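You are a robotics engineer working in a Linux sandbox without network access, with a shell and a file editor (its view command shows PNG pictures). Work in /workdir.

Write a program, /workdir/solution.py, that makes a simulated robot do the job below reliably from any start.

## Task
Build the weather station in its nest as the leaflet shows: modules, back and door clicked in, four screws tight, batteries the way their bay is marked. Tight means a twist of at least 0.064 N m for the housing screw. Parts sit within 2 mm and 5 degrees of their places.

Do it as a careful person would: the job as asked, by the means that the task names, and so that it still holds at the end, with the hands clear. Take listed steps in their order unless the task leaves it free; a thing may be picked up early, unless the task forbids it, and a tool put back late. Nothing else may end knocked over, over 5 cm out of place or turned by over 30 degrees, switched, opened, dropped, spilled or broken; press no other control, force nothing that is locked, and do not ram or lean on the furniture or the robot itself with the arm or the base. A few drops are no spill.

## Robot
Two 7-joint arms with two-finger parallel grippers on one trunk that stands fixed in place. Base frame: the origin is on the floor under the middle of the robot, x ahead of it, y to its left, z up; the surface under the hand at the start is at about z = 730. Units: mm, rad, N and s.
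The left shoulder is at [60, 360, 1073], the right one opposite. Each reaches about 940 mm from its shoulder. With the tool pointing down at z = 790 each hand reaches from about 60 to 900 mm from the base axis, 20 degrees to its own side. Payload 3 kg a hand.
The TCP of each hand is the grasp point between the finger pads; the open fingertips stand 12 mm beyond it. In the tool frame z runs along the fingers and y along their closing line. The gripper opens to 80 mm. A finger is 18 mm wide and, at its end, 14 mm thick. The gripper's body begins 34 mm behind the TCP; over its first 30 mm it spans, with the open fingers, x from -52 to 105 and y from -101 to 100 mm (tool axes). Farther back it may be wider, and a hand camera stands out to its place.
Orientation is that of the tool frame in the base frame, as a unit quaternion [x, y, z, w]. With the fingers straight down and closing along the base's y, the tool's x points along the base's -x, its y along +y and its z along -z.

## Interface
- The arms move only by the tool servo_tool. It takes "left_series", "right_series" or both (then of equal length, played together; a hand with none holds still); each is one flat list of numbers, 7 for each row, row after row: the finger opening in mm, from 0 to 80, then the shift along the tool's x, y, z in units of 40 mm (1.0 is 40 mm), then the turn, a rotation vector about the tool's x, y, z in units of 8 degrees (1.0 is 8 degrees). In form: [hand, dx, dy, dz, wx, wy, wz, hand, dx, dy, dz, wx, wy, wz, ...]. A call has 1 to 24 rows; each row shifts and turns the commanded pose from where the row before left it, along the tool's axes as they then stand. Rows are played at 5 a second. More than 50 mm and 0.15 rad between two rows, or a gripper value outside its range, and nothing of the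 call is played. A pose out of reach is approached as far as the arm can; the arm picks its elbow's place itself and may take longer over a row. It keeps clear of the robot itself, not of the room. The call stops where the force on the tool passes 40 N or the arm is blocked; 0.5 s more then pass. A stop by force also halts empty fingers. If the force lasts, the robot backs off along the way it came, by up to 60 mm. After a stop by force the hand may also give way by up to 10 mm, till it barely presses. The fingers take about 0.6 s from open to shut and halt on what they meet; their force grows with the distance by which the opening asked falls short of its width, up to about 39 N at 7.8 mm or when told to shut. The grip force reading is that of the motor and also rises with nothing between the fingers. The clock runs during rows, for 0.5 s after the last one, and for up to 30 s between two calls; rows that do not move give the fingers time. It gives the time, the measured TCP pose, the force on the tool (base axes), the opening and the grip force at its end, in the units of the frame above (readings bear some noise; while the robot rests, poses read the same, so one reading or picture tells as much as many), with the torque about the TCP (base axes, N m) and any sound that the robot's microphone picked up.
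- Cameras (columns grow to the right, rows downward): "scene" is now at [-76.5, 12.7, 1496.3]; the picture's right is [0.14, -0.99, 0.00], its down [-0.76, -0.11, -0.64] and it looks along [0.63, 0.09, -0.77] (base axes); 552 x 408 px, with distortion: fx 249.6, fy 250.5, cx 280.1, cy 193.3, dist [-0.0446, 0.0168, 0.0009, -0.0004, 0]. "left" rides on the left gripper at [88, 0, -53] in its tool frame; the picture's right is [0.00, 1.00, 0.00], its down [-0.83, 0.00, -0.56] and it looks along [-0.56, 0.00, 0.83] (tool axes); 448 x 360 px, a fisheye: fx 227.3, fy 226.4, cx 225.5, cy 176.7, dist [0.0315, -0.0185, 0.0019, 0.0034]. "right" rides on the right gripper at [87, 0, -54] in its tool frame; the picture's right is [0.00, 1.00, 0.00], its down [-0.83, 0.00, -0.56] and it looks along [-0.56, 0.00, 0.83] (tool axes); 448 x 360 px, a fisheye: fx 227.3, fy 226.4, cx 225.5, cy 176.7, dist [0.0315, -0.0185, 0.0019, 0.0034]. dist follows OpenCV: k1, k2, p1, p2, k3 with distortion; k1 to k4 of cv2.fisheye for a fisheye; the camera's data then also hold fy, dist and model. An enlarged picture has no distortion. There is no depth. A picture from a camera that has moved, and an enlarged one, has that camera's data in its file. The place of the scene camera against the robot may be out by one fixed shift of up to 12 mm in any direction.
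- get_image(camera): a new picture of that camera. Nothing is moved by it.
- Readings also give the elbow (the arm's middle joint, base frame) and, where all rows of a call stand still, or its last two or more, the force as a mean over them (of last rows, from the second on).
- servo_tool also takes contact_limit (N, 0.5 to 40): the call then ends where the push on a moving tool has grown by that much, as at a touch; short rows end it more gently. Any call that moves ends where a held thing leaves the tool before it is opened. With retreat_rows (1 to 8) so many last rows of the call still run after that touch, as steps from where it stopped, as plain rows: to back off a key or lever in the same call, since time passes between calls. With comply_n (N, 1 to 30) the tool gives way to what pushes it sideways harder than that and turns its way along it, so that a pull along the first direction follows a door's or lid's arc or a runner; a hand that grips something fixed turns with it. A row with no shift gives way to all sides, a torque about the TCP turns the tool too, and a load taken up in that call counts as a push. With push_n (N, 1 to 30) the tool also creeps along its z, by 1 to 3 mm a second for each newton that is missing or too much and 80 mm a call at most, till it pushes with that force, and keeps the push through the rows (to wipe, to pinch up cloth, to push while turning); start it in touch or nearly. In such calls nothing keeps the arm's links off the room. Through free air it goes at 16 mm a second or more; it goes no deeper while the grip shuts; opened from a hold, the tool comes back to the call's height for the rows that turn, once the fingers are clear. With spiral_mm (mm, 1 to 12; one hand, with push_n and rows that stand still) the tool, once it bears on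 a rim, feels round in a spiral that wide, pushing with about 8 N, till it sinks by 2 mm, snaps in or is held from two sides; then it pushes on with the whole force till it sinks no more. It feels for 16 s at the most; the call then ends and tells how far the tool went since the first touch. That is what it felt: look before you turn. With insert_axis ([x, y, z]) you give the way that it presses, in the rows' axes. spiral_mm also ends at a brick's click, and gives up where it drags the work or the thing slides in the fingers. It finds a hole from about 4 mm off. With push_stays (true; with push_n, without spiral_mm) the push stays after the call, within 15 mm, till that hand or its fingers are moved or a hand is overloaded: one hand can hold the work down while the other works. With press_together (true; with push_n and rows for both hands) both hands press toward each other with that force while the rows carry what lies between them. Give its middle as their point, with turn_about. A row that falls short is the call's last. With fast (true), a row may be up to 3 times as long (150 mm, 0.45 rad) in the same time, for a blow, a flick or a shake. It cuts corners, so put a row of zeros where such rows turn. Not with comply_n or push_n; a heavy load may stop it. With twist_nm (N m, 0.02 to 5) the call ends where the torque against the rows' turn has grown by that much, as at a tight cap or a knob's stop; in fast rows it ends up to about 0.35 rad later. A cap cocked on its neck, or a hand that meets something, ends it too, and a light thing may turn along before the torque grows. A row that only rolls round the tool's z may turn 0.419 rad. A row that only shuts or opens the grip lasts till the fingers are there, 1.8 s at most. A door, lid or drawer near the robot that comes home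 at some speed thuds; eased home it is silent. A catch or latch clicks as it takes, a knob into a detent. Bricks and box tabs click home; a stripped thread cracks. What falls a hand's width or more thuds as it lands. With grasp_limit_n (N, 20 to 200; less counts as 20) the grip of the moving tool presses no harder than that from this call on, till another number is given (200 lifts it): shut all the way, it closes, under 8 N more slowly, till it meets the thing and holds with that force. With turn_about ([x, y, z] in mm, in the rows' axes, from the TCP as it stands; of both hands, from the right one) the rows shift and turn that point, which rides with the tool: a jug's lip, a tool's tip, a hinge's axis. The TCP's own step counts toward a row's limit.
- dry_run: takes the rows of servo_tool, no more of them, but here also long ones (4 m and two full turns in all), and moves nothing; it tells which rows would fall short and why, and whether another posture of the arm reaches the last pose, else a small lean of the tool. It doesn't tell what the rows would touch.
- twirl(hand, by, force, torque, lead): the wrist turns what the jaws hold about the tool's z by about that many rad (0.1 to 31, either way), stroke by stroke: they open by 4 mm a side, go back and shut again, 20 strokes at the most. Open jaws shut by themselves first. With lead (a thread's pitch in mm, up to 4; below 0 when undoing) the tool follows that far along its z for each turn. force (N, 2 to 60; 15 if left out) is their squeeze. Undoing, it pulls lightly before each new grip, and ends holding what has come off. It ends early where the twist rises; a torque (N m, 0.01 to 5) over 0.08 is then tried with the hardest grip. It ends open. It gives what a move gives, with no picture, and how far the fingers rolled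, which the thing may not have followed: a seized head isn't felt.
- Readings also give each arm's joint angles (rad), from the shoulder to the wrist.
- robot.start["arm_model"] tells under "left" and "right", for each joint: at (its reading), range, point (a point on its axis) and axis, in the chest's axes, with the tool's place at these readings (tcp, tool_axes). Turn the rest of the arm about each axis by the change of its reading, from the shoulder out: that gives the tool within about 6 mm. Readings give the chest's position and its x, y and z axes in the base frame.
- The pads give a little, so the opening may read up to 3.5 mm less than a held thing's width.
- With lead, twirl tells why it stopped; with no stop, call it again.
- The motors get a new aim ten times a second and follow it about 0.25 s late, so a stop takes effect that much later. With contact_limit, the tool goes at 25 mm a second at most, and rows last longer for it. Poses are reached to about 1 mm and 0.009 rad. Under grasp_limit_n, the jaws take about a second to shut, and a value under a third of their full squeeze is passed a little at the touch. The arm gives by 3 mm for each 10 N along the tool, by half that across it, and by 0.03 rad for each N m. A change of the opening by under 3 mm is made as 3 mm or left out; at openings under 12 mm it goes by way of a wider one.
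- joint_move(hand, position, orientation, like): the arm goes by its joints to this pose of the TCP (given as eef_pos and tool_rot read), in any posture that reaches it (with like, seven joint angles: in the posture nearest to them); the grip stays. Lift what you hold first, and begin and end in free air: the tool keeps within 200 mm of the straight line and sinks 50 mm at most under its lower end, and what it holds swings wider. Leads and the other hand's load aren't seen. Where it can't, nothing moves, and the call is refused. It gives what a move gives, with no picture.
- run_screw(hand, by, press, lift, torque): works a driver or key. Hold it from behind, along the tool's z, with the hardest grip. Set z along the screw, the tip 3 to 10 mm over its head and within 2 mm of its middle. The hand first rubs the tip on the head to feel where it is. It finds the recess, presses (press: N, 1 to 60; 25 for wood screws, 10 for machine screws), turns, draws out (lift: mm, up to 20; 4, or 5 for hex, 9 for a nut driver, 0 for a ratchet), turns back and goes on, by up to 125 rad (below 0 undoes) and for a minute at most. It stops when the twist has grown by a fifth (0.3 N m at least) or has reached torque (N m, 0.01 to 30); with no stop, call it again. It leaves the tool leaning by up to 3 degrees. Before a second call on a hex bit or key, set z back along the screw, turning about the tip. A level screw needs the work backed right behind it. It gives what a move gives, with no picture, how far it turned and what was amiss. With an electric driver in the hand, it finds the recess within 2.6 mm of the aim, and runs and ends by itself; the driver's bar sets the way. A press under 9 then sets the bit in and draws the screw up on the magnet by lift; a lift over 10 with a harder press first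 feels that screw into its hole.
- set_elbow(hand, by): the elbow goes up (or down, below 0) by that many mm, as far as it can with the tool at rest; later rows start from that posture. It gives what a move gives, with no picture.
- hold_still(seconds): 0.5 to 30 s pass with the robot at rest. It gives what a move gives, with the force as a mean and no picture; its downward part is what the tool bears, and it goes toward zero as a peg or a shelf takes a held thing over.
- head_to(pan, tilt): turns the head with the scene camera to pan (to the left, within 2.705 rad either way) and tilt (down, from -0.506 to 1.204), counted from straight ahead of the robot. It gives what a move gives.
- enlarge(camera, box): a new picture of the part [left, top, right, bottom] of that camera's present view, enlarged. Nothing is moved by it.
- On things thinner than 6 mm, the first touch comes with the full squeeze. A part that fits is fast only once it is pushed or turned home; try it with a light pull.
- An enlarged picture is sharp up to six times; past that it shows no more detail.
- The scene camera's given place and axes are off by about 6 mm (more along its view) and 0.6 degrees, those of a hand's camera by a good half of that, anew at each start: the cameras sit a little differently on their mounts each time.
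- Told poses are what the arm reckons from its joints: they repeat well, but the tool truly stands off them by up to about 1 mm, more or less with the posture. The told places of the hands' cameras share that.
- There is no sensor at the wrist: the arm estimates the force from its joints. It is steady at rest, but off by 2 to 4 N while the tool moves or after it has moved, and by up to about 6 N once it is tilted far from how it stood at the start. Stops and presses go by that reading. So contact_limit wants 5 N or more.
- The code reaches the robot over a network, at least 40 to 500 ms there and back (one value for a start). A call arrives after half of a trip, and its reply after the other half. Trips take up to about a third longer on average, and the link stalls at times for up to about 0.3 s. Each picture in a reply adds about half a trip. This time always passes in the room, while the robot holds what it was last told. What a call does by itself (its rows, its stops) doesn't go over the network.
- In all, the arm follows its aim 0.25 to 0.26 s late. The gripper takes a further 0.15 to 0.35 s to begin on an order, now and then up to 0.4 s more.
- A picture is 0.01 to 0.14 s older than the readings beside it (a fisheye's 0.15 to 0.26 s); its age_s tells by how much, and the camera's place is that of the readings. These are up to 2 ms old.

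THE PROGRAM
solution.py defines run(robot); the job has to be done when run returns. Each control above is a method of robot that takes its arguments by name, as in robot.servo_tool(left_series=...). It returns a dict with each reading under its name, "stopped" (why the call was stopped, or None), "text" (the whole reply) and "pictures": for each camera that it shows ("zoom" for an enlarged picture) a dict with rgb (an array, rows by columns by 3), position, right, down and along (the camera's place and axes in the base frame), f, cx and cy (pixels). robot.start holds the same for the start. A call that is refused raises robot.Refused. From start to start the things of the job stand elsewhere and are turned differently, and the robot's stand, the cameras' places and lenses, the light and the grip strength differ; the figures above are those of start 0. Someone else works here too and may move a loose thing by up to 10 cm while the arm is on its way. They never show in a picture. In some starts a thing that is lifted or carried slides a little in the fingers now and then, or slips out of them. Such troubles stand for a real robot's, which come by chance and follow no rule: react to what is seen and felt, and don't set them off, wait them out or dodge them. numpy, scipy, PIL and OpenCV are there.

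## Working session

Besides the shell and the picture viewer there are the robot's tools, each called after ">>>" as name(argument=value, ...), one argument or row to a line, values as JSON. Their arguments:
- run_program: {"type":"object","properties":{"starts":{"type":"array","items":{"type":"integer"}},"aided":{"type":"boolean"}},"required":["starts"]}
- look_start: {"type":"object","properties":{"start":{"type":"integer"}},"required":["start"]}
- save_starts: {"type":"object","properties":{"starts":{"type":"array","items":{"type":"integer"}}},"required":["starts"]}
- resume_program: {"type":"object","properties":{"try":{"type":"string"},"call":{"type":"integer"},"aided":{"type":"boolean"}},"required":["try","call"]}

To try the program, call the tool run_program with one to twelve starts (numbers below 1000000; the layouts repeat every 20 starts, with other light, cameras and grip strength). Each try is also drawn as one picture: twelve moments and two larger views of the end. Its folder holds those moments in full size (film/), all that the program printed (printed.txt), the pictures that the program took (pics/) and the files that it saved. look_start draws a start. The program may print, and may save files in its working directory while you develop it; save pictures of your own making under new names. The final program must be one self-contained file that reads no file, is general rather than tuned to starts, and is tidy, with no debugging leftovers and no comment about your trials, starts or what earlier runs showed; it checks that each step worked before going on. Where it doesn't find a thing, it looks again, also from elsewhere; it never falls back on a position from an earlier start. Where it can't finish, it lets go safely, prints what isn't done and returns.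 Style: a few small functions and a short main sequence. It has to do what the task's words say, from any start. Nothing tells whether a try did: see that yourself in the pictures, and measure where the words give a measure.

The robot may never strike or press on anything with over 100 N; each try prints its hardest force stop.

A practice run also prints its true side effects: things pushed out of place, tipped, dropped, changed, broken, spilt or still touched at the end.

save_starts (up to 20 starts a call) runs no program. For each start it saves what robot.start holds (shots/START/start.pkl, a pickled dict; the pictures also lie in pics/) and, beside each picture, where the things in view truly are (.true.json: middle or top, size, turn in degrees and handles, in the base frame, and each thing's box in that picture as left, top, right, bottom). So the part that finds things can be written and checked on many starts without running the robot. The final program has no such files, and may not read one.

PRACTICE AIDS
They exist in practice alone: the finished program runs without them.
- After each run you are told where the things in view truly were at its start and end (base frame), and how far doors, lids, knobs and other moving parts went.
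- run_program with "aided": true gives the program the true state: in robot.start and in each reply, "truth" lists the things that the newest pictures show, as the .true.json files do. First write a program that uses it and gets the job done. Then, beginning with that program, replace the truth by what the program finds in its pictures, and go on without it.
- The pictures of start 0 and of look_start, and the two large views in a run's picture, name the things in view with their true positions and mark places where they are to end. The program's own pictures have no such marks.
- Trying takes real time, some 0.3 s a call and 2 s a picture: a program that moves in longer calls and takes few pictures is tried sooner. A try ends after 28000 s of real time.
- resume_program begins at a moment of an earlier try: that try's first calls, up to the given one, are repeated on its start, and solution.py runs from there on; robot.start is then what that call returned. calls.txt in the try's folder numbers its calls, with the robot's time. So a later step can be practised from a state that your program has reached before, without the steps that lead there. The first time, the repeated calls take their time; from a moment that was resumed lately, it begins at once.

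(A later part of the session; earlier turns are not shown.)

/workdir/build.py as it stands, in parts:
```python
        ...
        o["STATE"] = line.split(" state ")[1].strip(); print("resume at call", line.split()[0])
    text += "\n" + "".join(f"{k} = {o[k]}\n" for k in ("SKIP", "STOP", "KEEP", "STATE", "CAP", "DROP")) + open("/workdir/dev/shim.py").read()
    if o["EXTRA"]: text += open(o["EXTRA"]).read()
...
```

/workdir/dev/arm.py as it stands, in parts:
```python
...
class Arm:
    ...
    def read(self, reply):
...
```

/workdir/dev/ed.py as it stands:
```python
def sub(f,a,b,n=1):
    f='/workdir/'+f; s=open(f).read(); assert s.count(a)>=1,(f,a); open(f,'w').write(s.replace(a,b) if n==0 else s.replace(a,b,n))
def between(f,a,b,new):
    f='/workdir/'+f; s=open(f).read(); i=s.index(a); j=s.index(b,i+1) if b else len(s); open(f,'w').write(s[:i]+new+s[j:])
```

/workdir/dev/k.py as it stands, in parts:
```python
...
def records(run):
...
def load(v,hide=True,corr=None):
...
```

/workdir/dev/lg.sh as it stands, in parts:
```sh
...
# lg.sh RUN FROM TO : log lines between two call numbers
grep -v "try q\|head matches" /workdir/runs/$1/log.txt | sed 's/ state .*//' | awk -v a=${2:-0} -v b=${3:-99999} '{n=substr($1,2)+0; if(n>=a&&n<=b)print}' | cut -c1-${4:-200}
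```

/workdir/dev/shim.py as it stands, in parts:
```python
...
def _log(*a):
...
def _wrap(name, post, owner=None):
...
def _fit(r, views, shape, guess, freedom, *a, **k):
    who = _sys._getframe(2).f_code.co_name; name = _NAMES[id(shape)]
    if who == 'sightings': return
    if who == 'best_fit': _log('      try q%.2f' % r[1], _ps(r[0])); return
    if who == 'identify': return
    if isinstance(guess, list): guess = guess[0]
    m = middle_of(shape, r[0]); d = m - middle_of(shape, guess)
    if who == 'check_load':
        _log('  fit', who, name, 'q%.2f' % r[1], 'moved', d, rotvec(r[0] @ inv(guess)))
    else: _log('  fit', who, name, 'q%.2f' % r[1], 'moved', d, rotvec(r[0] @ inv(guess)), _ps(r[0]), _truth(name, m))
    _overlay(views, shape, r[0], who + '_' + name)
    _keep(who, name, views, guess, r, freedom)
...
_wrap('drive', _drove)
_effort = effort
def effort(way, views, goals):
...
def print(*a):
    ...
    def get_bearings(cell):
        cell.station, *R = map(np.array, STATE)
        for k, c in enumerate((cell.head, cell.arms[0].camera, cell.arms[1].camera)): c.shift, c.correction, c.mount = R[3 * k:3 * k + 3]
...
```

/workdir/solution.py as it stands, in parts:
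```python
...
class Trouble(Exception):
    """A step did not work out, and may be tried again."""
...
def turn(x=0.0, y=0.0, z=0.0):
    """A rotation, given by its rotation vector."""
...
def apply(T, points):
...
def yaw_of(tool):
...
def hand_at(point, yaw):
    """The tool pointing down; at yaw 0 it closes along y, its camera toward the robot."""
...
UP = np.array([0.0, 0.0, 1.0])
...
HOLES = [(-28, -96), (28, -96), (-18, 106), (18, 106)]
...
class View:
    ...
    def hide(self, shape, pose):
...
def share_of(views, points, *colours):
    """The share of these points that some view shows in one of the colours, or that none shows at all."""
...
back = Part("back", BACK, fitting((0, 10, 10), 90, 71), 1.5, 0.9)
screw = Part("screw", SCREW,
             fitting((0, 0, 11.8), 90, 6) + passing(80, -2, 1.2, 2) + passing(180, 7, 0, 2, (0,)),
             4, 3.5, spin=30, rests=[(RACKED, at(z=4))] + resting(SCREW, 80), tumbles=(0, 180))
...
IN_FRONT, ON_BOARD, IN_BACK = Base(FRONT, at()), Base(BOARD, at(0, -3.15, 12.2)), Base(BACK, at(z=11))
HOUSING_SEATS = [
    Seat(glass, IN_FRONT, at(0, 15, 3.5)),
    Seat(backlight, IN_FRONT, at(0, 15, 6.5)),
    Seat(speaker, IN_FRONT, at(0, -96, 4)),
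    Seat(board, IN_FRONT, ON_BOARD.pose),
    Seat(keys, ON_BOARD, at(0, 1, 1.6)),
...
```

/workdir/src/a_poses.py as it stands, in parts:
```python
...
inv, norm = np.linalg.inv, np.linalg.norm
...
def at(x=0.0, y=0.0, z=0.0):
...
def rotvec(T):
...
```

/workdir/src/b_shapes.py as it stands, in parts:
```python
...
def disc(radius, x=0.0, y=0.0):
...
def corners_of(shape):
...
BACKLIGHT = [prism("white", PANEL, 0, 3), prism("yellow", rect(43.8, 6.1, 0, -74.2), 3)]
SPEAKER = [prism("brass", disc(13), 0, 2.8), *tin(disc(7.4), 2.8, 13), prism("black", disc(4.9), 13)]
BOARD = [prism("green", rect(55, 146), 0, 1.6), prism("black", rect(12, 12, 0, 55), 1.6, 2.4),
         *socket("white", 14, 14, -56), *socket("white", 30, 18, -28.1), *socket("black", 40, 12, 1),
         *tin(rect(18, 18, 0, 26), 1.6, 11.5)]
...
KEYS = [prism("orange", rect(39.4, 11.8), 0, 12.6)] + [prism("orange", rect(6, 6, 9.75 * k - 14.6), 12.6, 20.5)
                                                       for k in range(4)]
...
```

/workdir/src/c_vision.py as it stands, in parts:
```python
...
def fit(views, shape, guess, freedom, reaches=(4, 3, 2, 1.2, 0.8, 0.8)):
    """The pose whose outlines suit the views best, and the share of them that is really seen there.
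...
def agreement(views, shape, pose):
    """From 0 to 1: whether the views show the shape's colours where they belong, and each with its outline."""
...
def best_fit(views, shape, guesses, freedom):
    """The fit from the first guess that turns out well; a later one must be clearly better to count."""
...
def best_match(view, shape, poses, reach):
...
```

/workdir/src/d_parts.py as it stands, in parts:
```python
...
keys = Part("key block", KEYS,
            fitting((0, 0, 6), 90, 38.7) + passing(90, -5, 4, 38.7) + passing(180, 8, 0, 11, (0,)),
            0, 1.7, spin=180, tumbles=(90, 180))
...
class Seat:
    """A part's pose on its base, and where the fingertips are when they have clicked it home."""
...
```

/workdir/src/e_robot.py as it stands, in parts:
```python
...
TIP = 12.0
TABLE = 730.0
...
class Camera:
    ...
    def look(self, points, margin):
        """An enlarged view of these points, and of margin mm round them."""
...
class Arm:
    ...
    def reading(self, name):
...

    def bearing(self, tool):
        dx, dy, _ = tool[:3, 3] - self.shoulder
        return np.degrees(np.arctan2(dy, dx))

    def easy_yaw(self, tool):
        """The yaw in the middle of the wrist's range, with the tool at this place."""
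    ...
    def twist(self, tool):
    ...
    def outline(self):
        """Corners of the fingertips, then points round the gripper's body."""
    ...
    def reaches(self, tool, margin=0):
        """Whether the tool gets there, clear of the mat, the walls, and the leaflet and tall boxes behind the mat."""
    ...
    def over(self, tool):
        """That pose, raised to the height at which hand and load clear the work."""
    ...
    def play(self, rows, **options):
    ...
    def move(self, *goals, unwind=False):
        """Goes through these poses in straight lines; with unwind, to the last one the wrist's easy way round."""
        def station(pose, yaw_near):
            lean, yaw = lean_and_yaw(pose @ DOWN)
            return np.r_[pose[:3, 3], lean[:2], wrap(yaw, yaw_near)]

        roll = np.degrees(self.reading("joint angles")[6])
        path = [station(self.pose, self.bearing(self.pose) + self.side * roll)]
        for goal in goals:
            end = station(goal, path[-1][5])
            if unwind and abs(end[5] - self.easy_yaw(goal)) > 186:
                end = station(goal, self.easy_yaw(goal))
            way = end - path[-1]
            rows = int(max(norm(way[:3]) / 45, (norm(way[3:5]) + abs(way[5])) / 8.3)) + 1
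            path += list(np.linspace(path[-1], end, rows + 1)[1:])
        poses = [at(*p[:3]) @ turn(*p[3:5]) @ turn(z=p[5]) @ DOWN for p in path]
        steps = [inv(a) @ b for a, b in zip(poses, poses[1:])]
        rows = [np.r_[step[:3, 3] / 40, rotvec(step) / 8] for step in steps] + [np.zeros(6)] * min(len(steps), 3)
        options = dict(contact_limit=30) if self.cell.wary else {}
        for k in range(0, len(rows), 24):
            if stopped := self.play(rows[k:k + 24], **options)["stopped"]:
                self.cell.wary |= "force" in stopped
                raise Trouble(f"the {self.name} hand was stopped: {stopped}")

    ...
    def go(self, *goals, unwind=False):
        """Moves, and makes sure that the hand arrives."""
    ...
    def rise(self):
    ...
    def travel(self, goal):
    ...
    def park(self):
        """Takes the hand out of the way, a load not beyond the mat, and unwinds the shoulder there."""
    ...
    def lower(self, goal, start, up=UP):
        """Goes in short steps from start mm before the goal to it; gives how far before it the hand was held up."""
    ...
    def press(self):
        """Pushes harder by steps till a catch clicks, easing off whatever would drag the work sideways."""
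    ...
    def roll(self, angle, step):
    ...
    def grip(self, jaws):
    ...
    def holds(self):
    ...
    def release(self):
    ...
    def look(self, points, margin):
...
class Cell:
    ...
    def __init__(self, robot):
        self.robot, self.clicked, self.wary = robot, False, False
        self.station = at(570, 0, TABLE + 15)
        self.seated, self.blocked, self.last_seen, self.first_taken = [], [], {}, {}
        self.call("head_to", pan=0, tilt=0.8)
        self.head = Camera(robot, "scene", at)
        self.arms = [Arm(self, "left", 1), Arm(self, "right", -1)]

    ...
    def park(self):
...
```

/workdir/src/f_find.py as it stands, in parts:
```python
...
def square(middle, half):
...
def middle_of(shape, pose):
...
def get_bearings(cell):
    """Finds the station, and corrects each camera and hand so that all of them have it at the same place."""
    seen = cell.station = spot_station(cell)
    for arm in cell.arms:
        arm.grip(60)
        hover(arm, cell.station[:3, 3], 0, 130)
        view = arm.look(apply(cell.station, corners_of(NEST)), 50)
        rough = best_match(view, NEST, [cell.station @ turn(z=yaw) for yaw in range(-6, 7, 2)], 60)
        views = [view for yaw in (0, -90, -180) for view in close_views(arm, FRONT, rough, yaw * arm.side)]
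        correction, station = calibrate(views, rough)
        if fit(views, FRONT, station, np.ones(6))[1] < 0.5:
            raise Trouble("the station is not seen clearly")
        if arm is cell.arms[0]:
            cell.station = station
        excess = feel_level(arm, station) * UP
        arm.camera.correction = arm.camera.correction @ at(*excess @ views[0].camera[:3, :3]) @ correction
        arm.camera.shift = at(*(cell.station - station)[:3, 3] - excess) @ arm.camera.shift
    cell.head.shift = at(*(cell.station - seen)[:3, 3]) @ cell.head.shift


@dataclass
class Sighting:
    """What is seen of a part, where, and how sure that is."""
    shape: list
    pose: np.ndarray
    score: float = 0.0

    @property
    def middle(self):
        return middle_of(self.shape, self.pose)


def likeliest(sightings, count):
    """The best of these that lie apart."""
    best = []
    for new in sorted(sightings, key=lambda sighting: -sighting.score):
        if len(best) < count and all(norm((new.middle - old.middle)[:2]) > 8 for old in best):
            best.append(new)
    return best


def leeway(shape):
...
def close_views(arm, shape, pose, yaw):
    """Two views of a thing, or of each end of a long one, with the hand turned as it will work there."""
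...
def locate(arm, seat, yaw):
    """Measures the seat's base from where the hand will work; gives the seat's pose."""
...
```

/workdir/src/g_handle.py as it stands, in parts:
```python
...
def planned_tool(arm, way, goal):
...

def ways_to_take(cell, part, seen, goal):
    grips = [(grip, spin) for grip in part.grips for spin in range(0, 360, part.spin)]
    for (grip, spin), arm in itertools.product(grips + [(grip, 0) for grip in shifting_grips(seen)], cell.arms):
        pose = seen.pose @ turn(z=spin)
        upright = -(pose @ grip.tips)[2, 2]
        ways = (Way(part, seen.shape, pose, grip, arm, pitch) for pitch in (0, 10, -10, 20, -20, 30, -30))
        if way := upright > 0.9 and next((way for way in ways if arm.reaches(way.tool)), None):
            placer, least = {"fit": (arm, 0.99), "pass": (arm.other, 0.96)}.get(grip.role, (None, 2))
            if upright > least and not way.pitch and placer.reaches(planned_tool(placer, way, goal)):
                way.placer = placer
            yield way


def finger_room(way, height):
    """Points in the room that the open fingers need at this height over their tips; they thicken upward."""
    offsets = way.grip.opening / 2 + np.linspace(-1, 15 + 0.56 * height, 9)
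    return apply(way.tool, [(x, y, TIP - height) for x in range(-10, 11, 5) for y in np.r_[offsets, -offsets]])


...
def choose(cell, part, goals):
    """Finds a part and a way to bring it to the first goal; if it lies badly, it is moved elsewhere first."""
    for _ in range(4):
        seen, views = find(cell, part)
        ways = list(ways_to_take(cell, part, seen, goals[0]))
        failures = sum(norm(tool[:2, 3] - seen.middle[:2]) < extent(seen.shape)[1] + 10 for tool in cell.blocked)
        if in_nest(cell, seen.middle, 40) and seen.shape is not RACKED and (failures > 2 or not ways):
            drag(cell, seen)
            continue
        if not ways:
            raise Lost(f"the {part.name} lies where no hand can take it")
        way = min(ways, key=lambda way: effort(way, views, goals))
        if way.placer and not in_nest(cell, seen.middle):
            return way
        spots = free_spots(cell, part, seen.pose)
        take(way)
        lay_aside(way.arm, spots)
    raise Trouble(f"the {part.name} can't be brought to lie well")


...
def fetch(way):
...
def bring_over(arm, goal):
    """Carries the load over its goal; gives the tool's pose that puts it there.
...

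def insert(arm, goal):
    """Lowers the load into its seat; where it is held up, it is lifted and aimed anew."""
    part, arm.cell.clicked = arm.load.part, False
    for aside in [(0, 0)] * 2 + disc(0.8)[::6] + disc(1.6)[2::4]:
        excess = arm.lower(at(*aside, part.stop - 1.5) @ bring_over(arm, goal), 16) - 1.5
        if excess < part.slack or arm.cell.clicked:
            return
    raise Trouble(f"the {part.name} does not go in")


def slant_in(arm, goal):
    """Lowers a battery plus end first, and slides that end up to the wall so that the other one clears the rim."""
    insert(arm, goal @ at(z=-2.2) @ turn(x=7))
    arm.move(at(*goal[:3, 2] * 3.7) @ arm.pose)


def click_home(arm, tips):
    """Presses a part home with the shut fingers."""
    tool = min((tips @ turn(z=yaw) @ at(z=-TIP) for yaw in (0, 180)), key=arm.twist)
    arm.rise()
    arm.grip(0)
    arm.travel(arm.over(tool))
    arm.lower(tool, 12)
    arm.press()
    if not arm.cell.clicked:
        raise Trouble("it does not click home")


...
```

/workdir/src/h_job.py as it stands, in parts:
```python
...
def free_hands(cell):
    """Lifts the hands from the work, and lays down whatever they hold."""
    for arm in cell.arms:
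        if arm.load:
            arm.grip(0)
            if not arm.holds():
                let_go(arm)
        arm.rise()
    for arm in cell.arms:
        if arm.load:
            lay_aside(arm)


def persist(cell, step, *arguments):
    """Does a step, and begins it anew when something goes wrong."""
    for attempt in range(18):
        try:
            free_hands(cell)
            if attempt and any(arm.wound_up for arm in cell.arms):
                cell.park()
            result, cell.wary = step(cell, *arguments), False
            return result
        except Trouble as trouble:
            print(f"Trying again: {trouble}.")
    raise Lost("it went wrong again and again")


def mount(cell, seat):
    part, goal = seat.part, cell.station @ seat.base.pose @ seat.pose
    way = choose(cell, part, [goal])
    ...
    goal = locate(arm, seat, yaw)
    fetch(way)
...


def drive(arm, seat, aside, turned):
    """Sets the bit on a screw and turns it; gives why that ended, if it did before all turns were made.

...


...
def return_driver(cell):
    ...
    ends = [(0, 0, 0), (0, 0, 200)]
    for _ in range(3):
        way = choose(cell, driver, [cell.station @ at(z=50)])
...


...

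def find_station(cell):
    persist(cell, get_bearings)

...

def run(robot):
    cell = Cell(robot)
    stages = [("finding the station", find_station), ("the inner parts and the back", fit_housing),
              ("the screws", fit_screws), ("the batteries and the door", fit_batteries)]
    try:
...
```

View /workdir/dev/m.png

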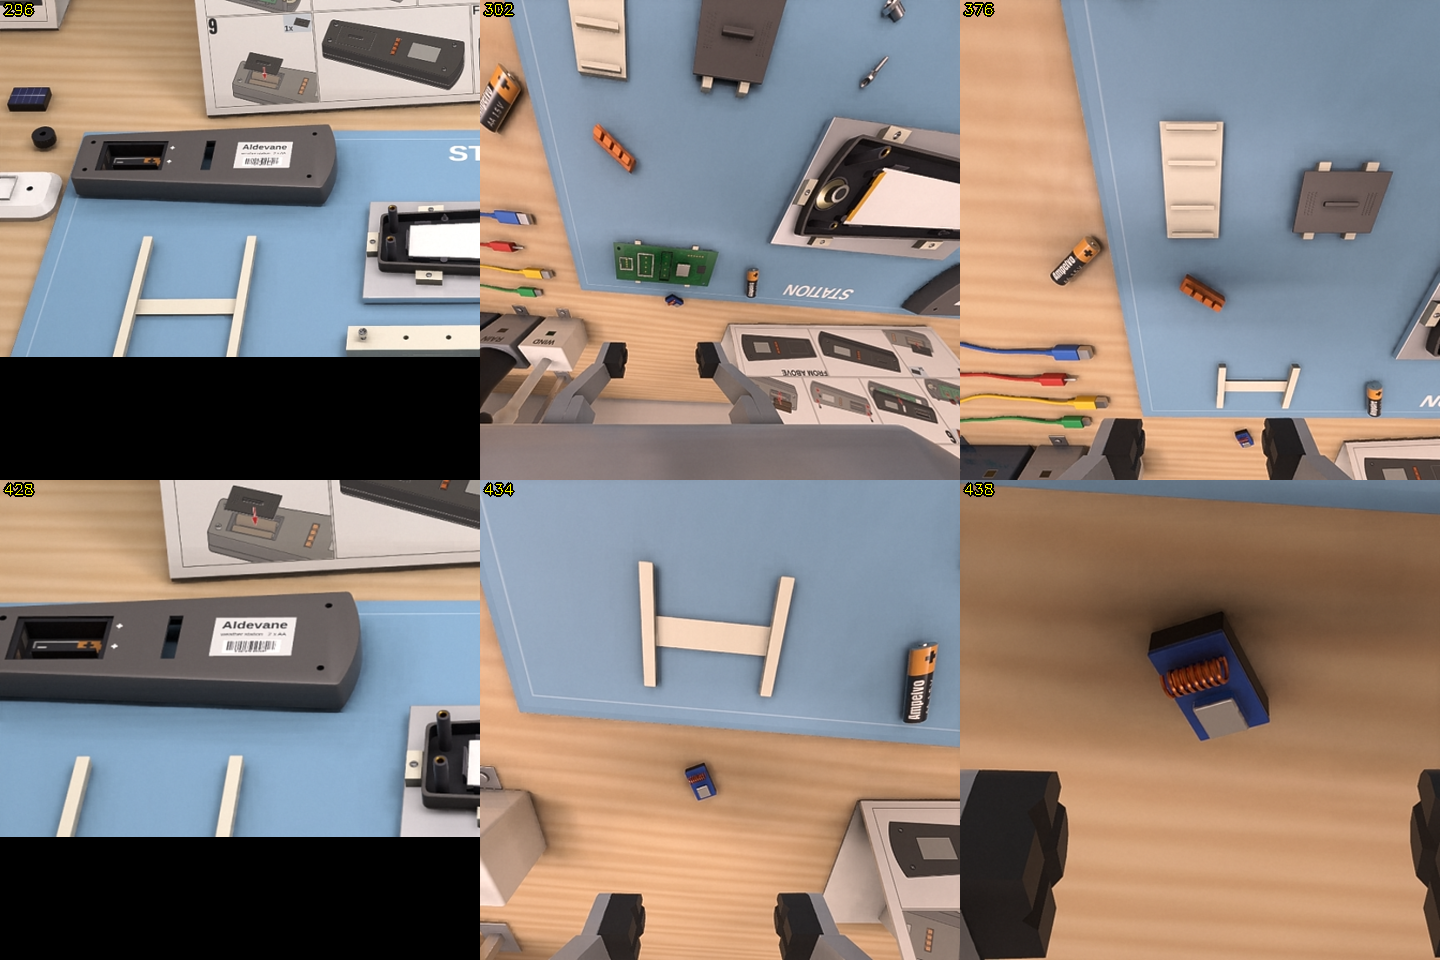

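```bash
cd /workdir && cat > /tmp/e5.py <<'EOF'
import sys; sys.path.insert(0,'/workdir/dev')
from ed import *
between('src/c_vision.py','def best_fit(','def best_match(','''def best_fit(views, shape, guesses, freedom, enough=0.65):
    """The fit from the first guess that turns out well enough; a later one must be clearly better to count."""
    best = guesses[0], 0.0
    for guess in guesses:
        if best[1] < enough and (new := fit(views, shape, guess, freedom))[1] > best[1] + 0.08:
            best = new
    return best


''')
EOF
python3 /tmp/e5.py; ls runs | tr '\n' ' ' | cut -c1-3000 | tail -c 1500; cat > dev/z10.py <<'EOF'
exec(open('/workdir/dev/k.py').read())
cv2.setNumThreads(1)
for run in sys.argv[1:]:
    try: R=records(run)
    except Exception: continue
    for i,r in enumerate(R):
        if r['who']!='check_seated': continue
        shape=globals()[r['name']]; goal=r['guess']
        loc=[x for x in R[:i] if x['who']=='locate'][-1]
        out=[]
        for rec in (r,loc):
            V=[load(v) for v in rec['views']]
            G=[goal]+[goal@at(x,y,3) for x,y in disc(4)[::6]]
            p,q=best_fit(V,shape,G,np.array([2,2,1.5,1,1,2]),1)
            off=middle_of(shape,p)-middle_of(shape,goal)
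            out.append('q %.2f a %.2f xy %.1f z %.1f rot %.1f'%(q,agreement(V,shape,p),norm(off[:2]),off[2],norm(rotvec(inv(goal)@p))))
        print(run,r['n'],r['name'],'old q %.2f'%r['result'][1],'| NEW',out[0],'| EMPTY',out[1],flush=True)
EOF
A=$(ls runs | grep -E '^0(58|59|60)_' | awk 'NR%2==0'); B=$(ls runs | grep -E '^0(58|59|60)_' | awk 'NR%2==1'); export OMP_NUM_THREADS=1 OPENBLAS_NUM_THREADS=1; (timeout 560 python3 dev/z10.py $A > /tmp/a.txt &  timeout 560 python3 dev/z10.py $B > /tmp/b.txt; wait); wc -l /tmp/a.txt /tmp/b.txt
```

```text
044_start4 045_start0 045_start13 045_start21 045_start4 045_start6 045_start8 046_start0 046_start13 046_start4 046_start8 047_start13 048_start13 049_start13 050_start100 050_start101 050_start102 050_start104 050_start105 050_start106 050_start108 050_start110 050_start111 050_start117 051_start200 051_start201 051_start202 051_start204 051_start208 051_start213 052_start203 052_start205 052_start207 052_start209 052_start210 052_start211 052_start217 052_start219 053_start203 053_start207 053_start209 053_start210 053_start211 053_start219 054_start203 054_start207 054_start209 054_start210 054_start211 054_start214 054_start216 054_start217 054_start218 054_start219 055_start214 056_start214 057_start300 057_start301 057_start302 057_start303 057_start304 057_start305 057_start306 057_start307 057_start308 057_start309 057_start310 057_start311 058_start312 058_start313 058_start314 058_start315 058_start316 058_start317 058_start318 058_start319 058_start322 058_start324 058_start325 058_start331 059_start334 059_start340 059_start341 059_start342 059_start344 059_start345 059_start346 059_start348 059_start349 059_start351 059_start353 059_start355 060_start346 060_start348 060_start349 060_start400 060_start401 060_start402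 060_start404 060_start405 060_start411 060_start413 060_start414 060_start417 061_start404 062_start500 062_start501 062_start502 062_start503 062_start504 062_start505 062_start506 062_start507 062_start508 062_start509 062_start510 062_start511 
   90 /tmp/a.txt
   82 /tmp/b.txt
  172 total
```

```bash
cd /workdir && cat /tmp/a.txt /tmp/b.txt > /tmp/c.txt; python3 - <<'EOF'
import numpy as np
L=[l.split() for l in open('/tmp/c.txt')]
for name in 'GLASS BACKLIGHT SPEAKER BOARD KEYS'.split():
    R=[l for l in L if l[2]==name]
    N=np.array([[float(l[i]) for i in (9,11,13,15,17)] for l in R]); E=np.array([[float(l[i]) for i in (21,23,25,27,29)] for l in R])
    print(name,len(R)); 
    for k,n in enumerate('q a xy z rot'.split()): print('   ',n,np.percentile(N[:,k],[0,10,50,90,100]).round(2),'  empty',np.percentile(E[:,k],[0,50,90,100]).round(2))
    for l,n in zip(R,N):
        if n[1]<.35 or n[2]>1.8 or abs(n[3])>2 or n[4]>3: print('      ',' '.join(l[:18]))
EOF
```

```text
GLASS 35
    q [0.49 0.62 0.68 0.78 0.82]   empty [0.25 0.43 0.49 0.56]
    a [0.51 0.67 0.73 0.82 0.87]   empty [0.15 0.36 0.48 0.55]
    xy [0.1 0.2 0.6 0.9 1.2]   empty [0.6 2.5 2.7 4.1]
    z [0.1  0.34 0.6  0.8  1.3 ]   empty [-1.1 -0.4  4.5  6.6]
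    rot [0.1 0.2 0.3 0.5 0.8]   empty [0.4  1.3  1.56 2.9 ]
BACKLIGHT 35
    q [0.88 0.94 0.98 1.   1.  ]   empty [0.43 0.59 0.67 0.72]
    a [0.89 0.93 0.98 1.   1.  ]   empty [0.01 0.06 0.09 0.12]
    xy [0.1 0.1 0.4 0.7 1.1]   empty [0.8  2.6  2.96 3.3 ]
    z [0.1 0.4 0.9 1.4 1.7]   empty [-2.7   0.1   1.16  1.5 ]
    rot [0.1  0.14 0.3  0.5  0.6 ]   empty [0.1 2.2 3.  3.5]
SPEAKER 34
    q [0.71 0.75 0.79 0.83 0.87]   empty [0.26 0.3  0.35 0.37]
    a [0.75 0.8  0.83 0.85 0.86]   empty [0.04 0.06 0.07 0.11]
    xy [0.1 0.2 0.7 1.4 2. ]   empty [0.6  1.   1.64 3.  ]
    z [-0.1  0.2  0.4  0.7  0.9]   empty [-0.6   0.8   2.59  4.5 ]
    rot [0.  0.2 0.3 0.5 0.7]   empty [0.3  0.85 1.1  1.6 ]
       060_start405 288 SPEAKER old q 0.82 | NEW q 0.82 a 0.83 xy 2.0 z 0.8 rot 0.3
       059_start334 289 SPEAKER old q 0.78 | NEW q 0.78 a 0.81 xy 1.9 z 0.9 rot 0.1
BOARD 34
    q [0.8  0.82 0.86 0.89 0.91]   empty [0.08 0.1  0.17 0.22]
    a [0.78 0.79 0.83 0.87 0.91]   empty [0.   0.01 0.01 0.01]
    xy [0.1  0.3  0.7  1.34 1.5 ]   empty [0.4  2.2  5.47 7.3 ]
    z [0.  0.1 0.4 0.6 0.8]   empty [-2.    6.7   8.67 10.4 ]
    rot [0.1  0.2  0.35 0.6  0.7 ]   empty [0.7  2.8  4.34 6.7 ]
KEYS 34
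    q [0.54 0.6  0.71 0.78 0.78]   empty [0.36 0.43 0.51 0.55]
    a [0.53 0.6  0.7  0.77 0.78]   empty [0.   0.   0.01 0.01]
    xy [0.2  0.23 0.6  1.14 1.3 ]   empty [1.   1.45 3.57 4.2 ]
    z [-0.3   0.93  1.45  1.87  2.1 ]   empty [-1.5 -0.6  3.8  4.1]
    rot [0.3  0.5  0.8  1.27 1.9 ]   empty [0.4  2.45 3.41 3.7 ]
       059_start348 430 KEYS old q 0.68 | NEW q 0.68 a 0.68 xy 0.2 z 2.1 rot 1.1
       058_start312 421 KEYS old q 0.74 | NEW q 0.74 a 0.74 xy 0.8 z 2.1 rot 0.3
```

```bash
cd /workdir && python3 - <<'EOF'
import re,glob,numpy as np
for f in sorted(glob.glob('runs/05[789]_*/log.txt')):
    P=[]
    for l in open(f):
        if ' MOUNT ' in l:
            T=np.array(eval(l.split('state ')[1])[0]); P.append((int(l.split()[3]),T[0,3],T[1,3],np.degrees(np.arctan2(T[1,0],T[0,0]))))
    if len(P)<14: continue
    P=np.array(P); d=P[:,1:]-P[0,1:]
    last={int(k):i for i,k in enumerate(P[:,0])}
    print(f[5:17],' '.join('%4.1f,%4.1f'%tuple(d[last[k],:2]) for k in (3,6,7,8,9,10,12,13,14) if k in last),'yaw %.1f'%d[-1,2])
EOF
cat truth.txt | head -c 1500
```

```text
057_start300  0.6, 0.1  0.7,-0.1 -0.6, 1.2  0.2, 0.6  1.0, 0.4  0.9, 0.6  0.9, 0.6  0.6, 0.4  0.6, 0.5 yaw 0.9
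057_start301  0.3,-0.1 -1.0, 1.3 -0.4, 0.9  0.2, 0.5  0.6, 0.1  0.7,-1.0  0.5,-0.7  0.0,-1.0  0.0,-0.9 yaw 0.5
057_start303  0.1, 0.1 -1.3, 1.7 -1.1, 0.8 -0.6, 0.2 -0.3,-0.1 -0.4,-0.4 -0.3,-0.4  0.1, 0.3 -0.2, 0.2 yaw -0.5
057_start304  0.1,-0.2 -0.2, 0.9  0.0, 1.5  0.5, 0.7  0.1, 0.6  0.4, 0.9  0.9, 0.6  0.4, 0.6  0.4, 0.4 yaw -0.2
057_start305  0.3,-0.1 -0.2, 1.1 -0.2, 1.2 -0.2, 0.5 -0.2, 0.1 -0.6,-0.8 yaw -0.2
057_start306  0.8,-0.3  1.4,-1.2  1.1,-1.5  0.2,-0.5  0.1,-0.6  0.7,-1.1  0.2,-1.5  0.4,-1.4  0.3,-2.7 yaw 0.5
057_start307 -0.6, 0.1  0.8,-1.2  1.1,-0.9  0.5,-0.5  0.4,-1.1 -0.5,-1.2 -1.3,-2.0 -0.9,-1.9 -0.9,-1.9 yaw 0.4
057_start308  0.4,-0.0 -0.3,-0.2 -0.7, 0.8 -0.5, 0.7 -0.4, 0.4 -0.6, 0.2 -0.8,-0.0 -0.9, 0.3 -0.8, 0.2 yaw -0.2
057_start309  0.6, 0.4  1.2, 0.6 -0.9, 0.3  0.1, 0.7  0.1, 0.2 -0.1,-0.1  0.9, 1.0  1.3, 1.1  1.1, 1.1 yaw -0.5
057_start310 -0.1,-0.1  0.0,-0.1 -0.4,-0.1  0.1, 0.3 -0.2, 0.3 -0.1,-0.4 -0.5, 0.0 -0.7,-0.5 -1.0,-0.7 yaw -0.1
057_start311  1.0,-0.5  0.9, 0.6  1.2, 0.9  1.1, 0.3  1.2, 0.2  0.8, 0.0 -0.4, 0.2  0.8, 0.2 yaw 0.1
058_start312  0.5,-0.1  1.5,-1.0  1.2,-0.7  0.8,-0.3  0.5,-1.1  1.0,-1.4  1.8,-0.2  1.9,-0.4  1.7,-0.3 yaw -0.4
058_start313  0.6, 0.1  0.7, 0.6  0.2, 0.9  0.6, 0.4  0.4, 0.4  0.1, 0.0  0.4, 1.0  0.3, 0.1 -0.1,-0.2 yaw 0.0
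058_start314  0.5,-0.5  0.5, 0.3  0.7,-0.4  0.7, 0.2  0.8, 0.5  0.6, 0.5 -0.1, 0.8  0.5, 0.6 yaw 0.3
058_start315  0.2,-0.4  0.5, 1.4  1.0, 1.0  0.6, 0.6  0.9, 0.6  0.8, 0.9  1.9, 0.2  1.5, 0.9  1.5, 0.4 yaw 0.3
058_start316 -0.4,-0.3 -1.2, 0.9 -0.7, 0.6 -0.3, 0.5  0.3, 0.3  0.1,-0.2 -0.8,-0.4 -0.4,-0.8 -0.9,-0.9 yaw -0.2
058_start317  0.1, 0.0  0.9,-0.3  1.1,-0.5  0.6,-0.6  0.7,-0.6  1.1,-0.1 -0.5,-0.4  0.2,-0.2  0.3,-0.7 yaw 0.3
058_start318  0.3,-0.1  1.0,-0.9  1.2,-0.7  0.7,-0.6  0.5,-0.5  0.1,-1.1  0.9,-1.4  0.6,-2.0  0.7,-1.9 yaw 0.6
058_start319  0.5, 0.4  0.9,-0.8  1.1,-0.7  0.7,-0.5  0.8,-0.2  0.6,-0.9  1.2,-0.3  1.6,-0.9  1.7,-1.8 yaw 0.7
058_start322 -0.8,-0.1 -0.9, 0.4 -1.1, 0.9 -0.1, 0.8  0.0, 0.6 -0.9, 0.1 -1.1, 0.4 -1.1, 0.2 -0.9,-0.5 yaw -0.0
058_start324 -0.1,-0.1 -0.8,-0.7 -0.7, 0.6 -0.3, 0.6  0.6, 0.1 -0.1,-0.2 -0.8,-1.6 -0.4,-1.4 -0.7,-1.5 yaw 0.4
058_start325  0.1,-0.2 -0.4, 0.8 -1.0, 0.9 -0.3, 0.6  0.5, 0.7  0.2,-0.3 -0.7, 1.2  0.1, 1.1 -0.7,-0.2 yaw 0.5
058_start331  0.3, 0.0 -0.9,-0.7 -0.7,-0.9 -0.2,-0.7 -0.0,-0.9 -0.5,-1.6 yaw -0.5
059_start334  0.6, 0.2 -1.6, 0.5 -1.3, 1.2 -0.7, 0.5 -1.0, 0.7 -0.8, 0.7 -0.5, 1.8 -0.6, 1.6 -0.4, 1.5 yaw -0.4
059_start340  0.4,-0.2  1.3, 0.1  1.2,-0.3  0.7, 0.6  0.4, 0.5  0.2, 0.4 -0.9, 0.0 -0.1,-0.4 -0.4,-0.9 yaw 1.0
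059_start341 -0.0,-0.1 -0.0, 1.3 -0.2, 1.1  0.1, 0.7  0.7, 0.2  0.1, 0.1 -0.5, 0.5 -0.2,-0.3 -0.2,-0.4 yaw 0.3
059_start342  0.9,-0.8  1.5,-1.3  1.3,-1.3  0.7,-0.7  1.1,-0.7  0.7,-1.6 -0.0,-0.5  0.4,-1.1 -0.0,-1.9 yaw 0.3
059_start344  0.5,-0.2  1.3,-1.1  1.2,-0.3  1.0,-0.4  0.6,-0.5  1.3,-1.8  1.5,-1.2  1.6,-1.3  1.3,-2.3 yaw -0.2
059_start345  0.6, 0.0  0.1,-1.1  1.1,-0.7  0.7, 0.1  1.0,-0.2 -0.2, 0.1  0.2,-0.3 -0.0,-0.6 -0.3,-0.5 yaw -0.2
059_start349 -0.0, 0.5 -0.4, 1.4 -1.0, 1.4 -0.3, 0.6 -0.1, 0.2 -0.2, 0.2 yaw -0.4
059_start351  0.1,-0.1  0.1, 0.1 -0.1, 0.9  0.4, 0.5  0.4, 0.1  0.5, 0.3 -0.5,-0.1 -0.4,-0.7 -0.5,-0.6 yaw 0.3
059_start353  0.1,-0.2  1.0, 0.6  1.0, 0.7  0.8, 0.8  0.5, 0.9  0.2, 0.8  0.3, 1.9  0.9, 1.8  1.0, 0.9 yaw 0.6
059_start355 -0.5,-0.1  0.8,-0.5 -0.9,-0.3 -0.1, 0.0  0.7, 0.1  0.2,-0.9  0.2,-2.1  0.3,-1.7  0.0,-2.1 yaw 0.8
--- 0 [489.7, 234.4, 992.0] [504.7, -178.3, 1046.6] [0.145, 0.874] [-0.2, 0.1, 1073.2]
    backlight panel [550.0, 350.0, 747.0] [154.0, 50.0, 3.0] -90.0 0 
    battery door [483.0, -160.0, 749.0] [59.0, 38.0, 6.0] -90.0 0 
    black and copper battery [477.0, -90.0, 745.0] [50.0, 14.0, 14.0] 123.0 0 
    black and copper battery [619.0, -320.0, 745.0] [50.0, 14.0, 14.0] 78.0 0 
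    display glass [466.0, 350.0, 747.0] [154.0, 50.0, 3.0] -90.0 0 
    glass rest [508.0, 350.0, 742.0] [98.0, 150.0, 8.0] -90.0 0 
    housing screw [461.0, -21.0, 741.0] [7.0, 7.0, 16.0] 53.0 80 
    housing screw [472.0, 28.0, 741.0] [7.0, 7.0, 16.0] 149.0 80 
    housing screw [484.0, -34.0, 741.0] [7.0, 7.0, 16.0] 178.0 80 
    key block [606.0, -220.0, 749.0] [12.0, 40.0, 21.0] 24.0 0 
    main board [668.0, -195.0, 752.0] [146.0, 55.0, 12.0] -90.0 0 
    pressure module [626.0, -79.0, 744.0] [14.0, 14.0, 12.0] 35.0 0 
    radio module [673.0, -63.0, 745.0] [18.0, 30.0, 14.0] -158.0 0 
    screw rack [468.0, 150.0, 743.0] [24.0, 128.0, 11.0] 0.0 0 
    speaker [563.0, -278.0, 745.0] [26.0, 26.0, 14.0] -109.0 0 
    station back housing [668.0, 355.0, 750.0] [235.0, 85.0, 24.0] -90.0 0 
--- 1 [598.3, 273.7, 1088.5] [566.7, -189.3, 1053.5] [0.059, 0.833] [-0.1, -0.1, 1073.2]
    backlight panel [600.0, 350.0, 747.0]  -90.0 0 
    battery cradle [523.0, -265.0, 742.0] [40.0, 68.0, 8.0] -90.0 0 
    battery door [533.0, -160.0, 749.0]  -90.0 0 
    black and copper battery [603.0, -329.0, 745.0]  1
```

```bash
cd /workdir && python3 - <<'EOF'
import pickle,numpy as np
S=pickle.load(open('shots/510/start.pkl','rb'))
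for c in ('left','right'):
    m=S['arm_model'][c]; J=m['joints'] if 'joints' in m else m
    print(c,[ (np.round(np.degrees(j['range'])).tolist()) for j in J] if isinstance(J,list) else J.keys())
EOF
grep -h "roll\b" runs/05[789]*/log.txt | head -5 | cut -c1-200; grep -h "fell short" runs/05[789]*/log.txt runs/060*/log.txt | wc -l;  awk '$1>700 && $4!="enlarge" && $4!="servo_tool"{printf "%s:%s ", $1,$4}' runs/062_start508/calls.txt
```

```text
left dict_keys(['at', 'range', 'point', 'axis', 'slides', 'tcp', 'tool_axes'])
right dict_keys(['at', 'range', 'point', 'axis', 'slides', 'tcp', 'tool_axes'])
#928 1487s       roll 270 yaw -69 w 6.2 [0.05, -0.33, -0.53] [0.333, 0.667, 0.051, 1.876, -0.047, 0.599, 1.613]
#1083 1437s       roll 270 yaw -60 w 5.5 [-0.11, -0.01, -0.47] [0.433, 0.522, 0.096, 2.152, -0.105, 0.473, 1.66]
25
838:joint_move 1150:joint_move 1204:joint_move 1214:run_screw 1225:run_screw 1236:run_screw 1240:joint_move 1280:joint_move 1325:joint_move 1335:run_screw 1346:run_screw 1375:joint_move 1461:joint_move 1543:joint_move 
```

```bash
cd /workdir && python3 - <<'EOF'
import pickle,numpy as np
S=pickle.load(open('shots/510/start.pkl','rb'))
for c in ('left','right'):
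    print(c,np.round(np.degrees(S['arm_model'][c]['range'])).tolist())
EOF
for f in runs/05[789]*/log.txt runs/060*/log.txt; do grep -v "try q\|head matches" $f | grep -B2 "fell short" | grep -v "^--" | sed 's/ state .*//' | cut -c1-150 | sed "s|^|$(echo $f | cut -c6-17) |"; done | awk '{k[$1]++; if(k[$1]<=6)print}' | head -50
```

```text
left [[-164.0, 164.0], [-99.0, 99.0], [-164.0, 164.0], [6.0, 174.0], [-164.0, 164.0], [-33.0, 179.0], [-209.0, 119.0]]
right [[-164.0, 164.0], [-99.0, 99.0], [-164.0, 164.0], [6.0, 174.0], [-164.0, 164.0], [-33.0, 179.0], [-209.0, 119.0]]
057_start305 #1661 2609s     servo_tool left  [524.0, -116.9, 916.5] F [2.1, -0.2, 0.1] T [0.07, 0.12, 0.02] left hand out of reach, approached as far as the arm c
057_start305 #1662 2610s     servo_tool left  [524.1, -116.6, 914.9] F [2.7, -1.0, -0.5] T [0.05, 0.18, 0.05] left hand out of reach, approached as far as the arm 
057_start305 #1662 2610s PRINT Trying again: the left hand fell short of its aim.
057_start305 #1667 2613s     servo_tool left  [524.6, -115.3, 910.7] F [1.8, 0.9, -0.5] T [-0.11, 0.15, 0.01] left hand out of reach, approached as far as the arm 
057_start305 #1668 2614s     servo_tool left  [524.9, -114.4, 909.3] F [1.7, -0.5, 0.0] T [-0.04, -0.08, 0.01] left hand out of reach, approached as far as the arm
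057_start305 #1668 2614s PRINT Trying again: the left hand fell short of its aim.
059_start349 #1432 2463s     servo_tool left  [302.8, 432.6, 904.7] F [-0.1, 1.8, -1.3] T [-0.16, 0.0, 0.05] left hand out of reach, approached as far as the arm c
059_start349 #1433 2464s     servo_tool left  [301.9, 431.4, 904.8] F [2.0, 2.8, -0.4] T [-0.32, 0.3, 0.11] left hand out of reach, approached as far as the arm ca
059_start349 #1433 2464s PRINT Trying again: the left hand fell short of its aim.
059_start349 #1437 2468s     servo_tool left  [301.0, 431.6, 903.9] F [-0.5, 0.4, -0.7] T [-0.01, 0.03, 0.25] left hand out of reach, approached as far as the arm 
059_start349 #1438 2469s     servo_tool left  [301.0, 431.6, 903.9] F [-0.5, 0.4, -0.8] T [-0.01, 0.04, 0.26] left hand out of reach, approached as far as the arm 
059_start349 #1438 2469s PRINT Trying again: the left hand fell short of its aim.
060_start348 #1028 1444s     servo_tool left  [679.7, -8.9, 824.9] F [-0.4, 0.1, -1.1] T [-0.26, -0.09, 0.11] left hand out of reach, approached as far as the arm 
060_start348 #1029 1444s     servo_tool left  [679.7, -8.8, 824.9] F [-0.6, 0.2, -1.2] T [-0.26, -0.11, 0.11] left hand out of reach, approached as far as the arm 
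060_start348 #1029 1444s PRINT Trying again: the left hand fell short of its aim.
```

```bash
cd /workdir && cat > /tmp/e6.py <<'EOF'
import sys; sys.path.insert(0,'/workdir/dev')
from ed import *
# wrist reading
sub('src/e_robot.py','''    def bearing(self, tool):''','''    @property
    def wrist(self):
        """How far the wrist is turned from the middle of its range, counted as a yaw."""
        return self.side * (np.degrees(self.reading("joint angles")[6]) + 45)

    def bearing(self, tool):''')
sub('src/e_robot.py','''        roll = np.degrees(self.reading("joint angles")[6])
        path = [station(self.pose, self.bearing(self.pose) + self.side * roll)]
''','''        path = [station(self.pose, self.easy_yaw(self.pose) + self.wrist)]
''')
sub('src/e_robot.py','''        self.robot, self.clicked, self.wary = robot, False, False
        self.station = at(570, 0, TABLE + 15)
''','''        self.robot, self.clicked, self.wary, self.placing = robot, False, False, None
        self.station = self.nest = at(570, 0, TABLE + 15)
''')
sub('src/f_find.py','''            cell.station = station
''','''            cell.station = cell.nest = station
''')
between('src/g_handle.py','def insert(','def slant_in(','''@dataclass
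class Placing:
    """The hand that has been down at a seat with its part, its yaw there, and the strokes made on a screw."""
    arm: Arm
    yaw: float
    strokes: int = 0


def insert(arm, goal):
    """Lowers the load into its seat; where it is held up, it is lifted and aimed anew."""
    part, cell = arm.load.part, arm.cell
    cell.clicked = False
    for aside in [(0, 0)] * 2 + disc(0.8)[::6] + disc(1.6)[2::4]:
        tool = at(*aside, part.stop - 1.5) @ bring_over(arm, goal)
        cell.placing = Placing(arm, yaw_of(tool))
        if arm.lower(tool, 16) - 1.5 < part.slack or cell.clicked:
            return
    raise Trouble(f"the {part.name} does not go in")


''')
between('src/g_handle.py','def click_home(',None,'''def brush_in(arm, goal):
    """Passes the shut fingers just over the bay's minus end, which tips a battery in that hangs on the rim there."""
    start, end = (hand_at(apply(goal, (0, 0, -back)) + (16 + TIP) * UP, 90) for back in (46, 31))
    yaw = min((0, 180), key=lambda yaw: arm.twist(start @ turn(z=yaw)))
    arm.travel(arm.over(start @ turn(z=yaw)))
    arm.lower(start @ turn(z=yaw), 7)
    arm.lower(end @ turn(z=yaw), 15, -goal[:3, 2])


def click_home(arm, seat, goal):
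    """Presses a part home with the shut fingers; tells whether it clicked."""
    tips = goal @ inv(seat.pose) @ seat.press
    tool = min((tips @ turn(z=yaw) @ at(z=-TIP) for yaw in (0, 180)), key=arm.twist)
    arm.rise()
    arm.grip(0)
    if seat.part is battery:
        brush_in(arm, goal)
    arm.travel(arm.over(tool))
    arm.lower(tool, 12)
    arm.press()
    return arm.cell.clicked


def thread(placing, goal):
    """Turns a screw most of the way in with the fingers, three quarters of a turn at a time."""
    arm, tool = placing.arm, hand_at(goal[:3, 3] + (14.5 + TIP) * UP, placing.yaw)
    if norm((arm.pose - tool)[:3, 3]) > 10:
        arm.grip(16)
        arm.travel(arm.over(tool))
        arm.lower(tool, 14)
    while placing.strokes < 6:
        arm.roll(arm.wrist - 135, 23)
        arm.go(hand_at(tool[:3, 3], yaw_of(arm.pose)))
        arm.grip(0)
        if not 4.5 < arm.width < 9:
            return False
        placing.strokes += 1
        arm.roll(270, 15)
        arm.release()
    return True


def is_seated(placing, shape, goal):
    """A part without a catch must be seen to lie in its seat, and square, rather than on the seat's rim."""
    placing.arm.rise()
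    placing.arm.grip(50)
    views = close_views(placing.arm, shape, goal, placing.yaw)
    guesses = [goal] + [goal @ at(*aside, 3) for aside in disc(4)[::6]]
    pose = best_fit(views, shape, guesses, np.array([2, 2, 1.5, 1, 1, 2]), enough=1)[0]
    offset, askew = middle_of(shape, pose) - middle_of(shape, goal), norm(rotvec(inv(goal) @ pose))
    return agreement(views, shape, pose) > 0.35 and askew < 4 and norm(offset[:2]) < 2.7 and offset[2] < 2.8
''')
between('src/h_job.py','def mount(','def drive(','''def place(cell, seat):
    """Fetches a part and leaves it in its seat."""
    part, goal = seat.part, cell.station @ seat.base.pose @ seat.pose
    way = choose(cell, part, [goal])
    goal = locate(way.placer, seat, yaw_of(planned_tool(way.placer, way, goal)))
    fetch(way)
    (slant_in if part is battery else insert)(way.placer, goal)
    way.placer.release()
    cell.last_seen[part.name] = Sighting(part.shape, goal, score=part is not screw)


def fasten(cell, seat):
    """Makes the part fast that ought to lie in the seat; tells whether it is."""
    goal = cell.station @ seat.base.pose @ seat.pose
    if seat.part is screw:
        return thread(cell.placing, goal)
    if seat.press is None:
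        return is_seated(cell.placing, seat.part.shape, goal)
    return cell.clicked or click_home(cell.placing.arm, seat, goal)


def mount(cell, seat):
    """Fits a part. Where an attempt before may have left one in the seat, that is tried first."""
    if not cell.placing:
        place(cell, seat)
    fast, cell.placing = fasten(cell, seat), None
    if not fast:
        raise Trouble(f"the {seat.part.name} is not fast in its seat")
    cell.seated.append((seat.part, seat.base.pose @ seat.pose))
    del cell.last_seen[seat.part.name], cell.first_taken[seat.part.name]


''')
sub('src/h_job.py','''            if not arm.holds():
''','''            if not arm.holds() or (cell.placing and cell.clicked):
''')
sub('src/h_job.py','''    for attempt in range(18):''','''    for _ in range(18):''')
sub('src/h_job.py','''if attempt and any(''','''if any(''')
sub('src/h_job.py','''def find_station(cell):''','''def centre_station(cell):
    """Slides the station back to the middle of its nest, which leaves it some play."""
    arm, holes = cell.arms[0], [(*hole, 0) for hole in HOLES]
    held = min((IN_BACK.pose @ grip.tips @ at(z=-TIP) for grip in back.grips), key=lambda T: arm.twist(cell.nest @ T))
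    arm.grip(80)
    for enough in (1.2, 1.5, 2):
        locate(arm, HOUSING_SEATS[-1], yaw_of(cell.nest @ held))
        if norm((apply(cell.station, holes) - apply(cell.nest, holes))[:, :2], axis=1).max() < enough:
            return
        arm.travel(arm.over(cell.station @ held))
        if arm.lower(cell.station @ held, 28) < 2:
            arm.grip(0)
            arm.move(at(z=(cell.station - cell.nest)[2, 3]) @ cell.nest @ held)
            arm.grip(80)
    raise Trouble("the station is not in the middle of its nest")


def find_station(cell):''')
sub('src/h_job.py','''def run(robot):''','''def finish(cell):
    persist(cell, centre_station)


def run(robot):''')
sub('src/h_job.py','''("the batteries and the door", fit_batteries)]''','''("the batteries and the door", fit_batteries), ("centring it", finish)]''')
# ways behind the mat
sub('src/g_handle.py','def ways_to_take(cell, part, seen, goal):','def ways_to_take(cell, part, seen, goal, margin=0):')
sub('src/g_handle.py','if arm.reaches(way.tool)), None)','if arm.reaches(way.tool, margin)), None)')
sub('src/g_handle.py','''def finger_room(''','''def ways_far_back(cell, part, seen, goal):
    """Ways to a part between the things that stand behind the mat: the bench must be bare under the hand."""
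    cell.park()
    view = cell.head.look(square(seen.middle, 180), 0)
    view.hide(seen.shape, seen.pose)
    for way in ways_to_take(cell, part, seen, goal, -80):
        under = np.vstack([square((x, y, TABLE), 12) for x, y, _ in apply(way.tool, way.arm.outline())])
        behind = under[under[:, 0] > cell.station[0, 3] + 190]
        if not len(behind) or share_of([view], behind, "wood") == 1:
            yield way


def finger_room(''')
sub('src/g_handle.py','''        if not ways:
            raise Lost''','''        if not (ways := ways or list(ways_far_back(cell, part, seen, goals[0]))):
            raise Lost''')
sub('dev/shim.py',"if who == 'identify': return","if who == 'identify': return\n    who = who.replace('is_seated', 'check_seated')")
EOF
python3 /tmp/e6.py; awk 'length>120' src/*.py; python3 build.py dev; python3 -m pyflakes solution.py 2>/dev/null | head
```

```text
1835 lines
```

```bash
cd /workdir && cat > /tmp/e7.py <<'EOF'
import sys; sys.path.insert(0,'/workdir/dev')
from ed import *
between('src/g_handle.py','def brush_in(','def click_home(','''def brush_in(arm, goal, tool):
    """Passes the shut fingers just over the bay's minus end, which tips a battery in that hangs on the rim there."""
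    tool, minus = min((tool @ turn(z=yaw) for yaw in (-90, 90)), key=arm.twist), -goal[:3, 2]
    end = hand_at(goal[:3, 3] + 31 * minus + (16 + TIP) * UP, yaw_of(tool))
    arm.travel(arm.over(at(*15 * minus) @ end))
    arm.lower(end, 15, minus)


''')
sub('src/g_handle.py','brush_in(arm, goal)\n','brush_in(arm, goal, tool)\n')
between('src/g_handle.py','    offset, askew =',None,'''    offsets = apply(pose, corners_of(shape)) - apply(goal, corners_of(shape))
    return agreement(views, shape, pose) > 0.35 and norm(offsets.mean(0)[:2]) < 2.7 and offsets[:, 2].max() < 3.6
''')
sub('src/h_job.py','for enough in (1.2, 1.5, 2):','for _ in range(3):')
sub('src/h_job.py','.max() < enough:','.max() < 1.4:')
sub('src/h_job.py','locate(arm, HOUSING_SEATS[-1],','locate(arm, Seat(back, IN_BACK, at()),')
EOF
python3 /tmp/e7.py; cat > dev/z11.py <<'EOF'
exec(open('/workdir/dev/k.py').read())
D={}
for run in sorted(os.listdir('/workdir/runs')):
    if not '057'<=run[:3]<='061': continue
    for r in records(run):
        if r['who']=='check_seated':
            c=corners_of(globals()[r['name']]); o=apply(r['result'][0],c)-apply(r['guess'],c); D.setdefault(r['name'],[]).append((o[:,2].max(),norm(o.mean(0)[:2])))
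for k,v in D.items(): print(k,len(v),np.percentile(v,[50,90,100],axis=0).T)
EOF
python3 dev/z11.py; python3 build.py dev SKIP=5 STOP=6 CAP=1500
```

```text
GLASS 48 [[0.81 1.19 2.01]
 [0.54 0.94 1.43]]
BACKLIGHT 47 [[1.15 2.04 2.42]
 [0.39 0.69 1.13]]
SPEAKER 45 [[0.46 0.83 1.33]
 [0.71 1.48 2.02]]
BOARD 45 [[0.57 0.87 1.31]
 [0.7  1.13 1.46]]
KEYS 50 [[1.7  2.14 2.48]
 [0.62 0.97 1.31]]
1834 lines
```

```bash
cd /workdir && python3 - <<'EOF'
import sys; sys.path.insert(0,'/workdir/dev')
from ed import *
sub('dev/shim.py',"cell.station, *R = map(np.array, STATE)","cell.station, *R = map(np.array, STATE); cell.nest = cell.station")
sub('dev/shim.py',"_effort = effort","_wrap('centre_station', lambda r, cell: _log('CENTRED', (cell.station - cell.nest)[:3, 3]))\n_wrap('fasten', lambda r, cell, seat: r or _log('NOT FAST'))\n_effort = effort")
EOF
python3 build.py dev SKIP=5 STOP=6 CAP=1500
```

```text
1836 lines
```

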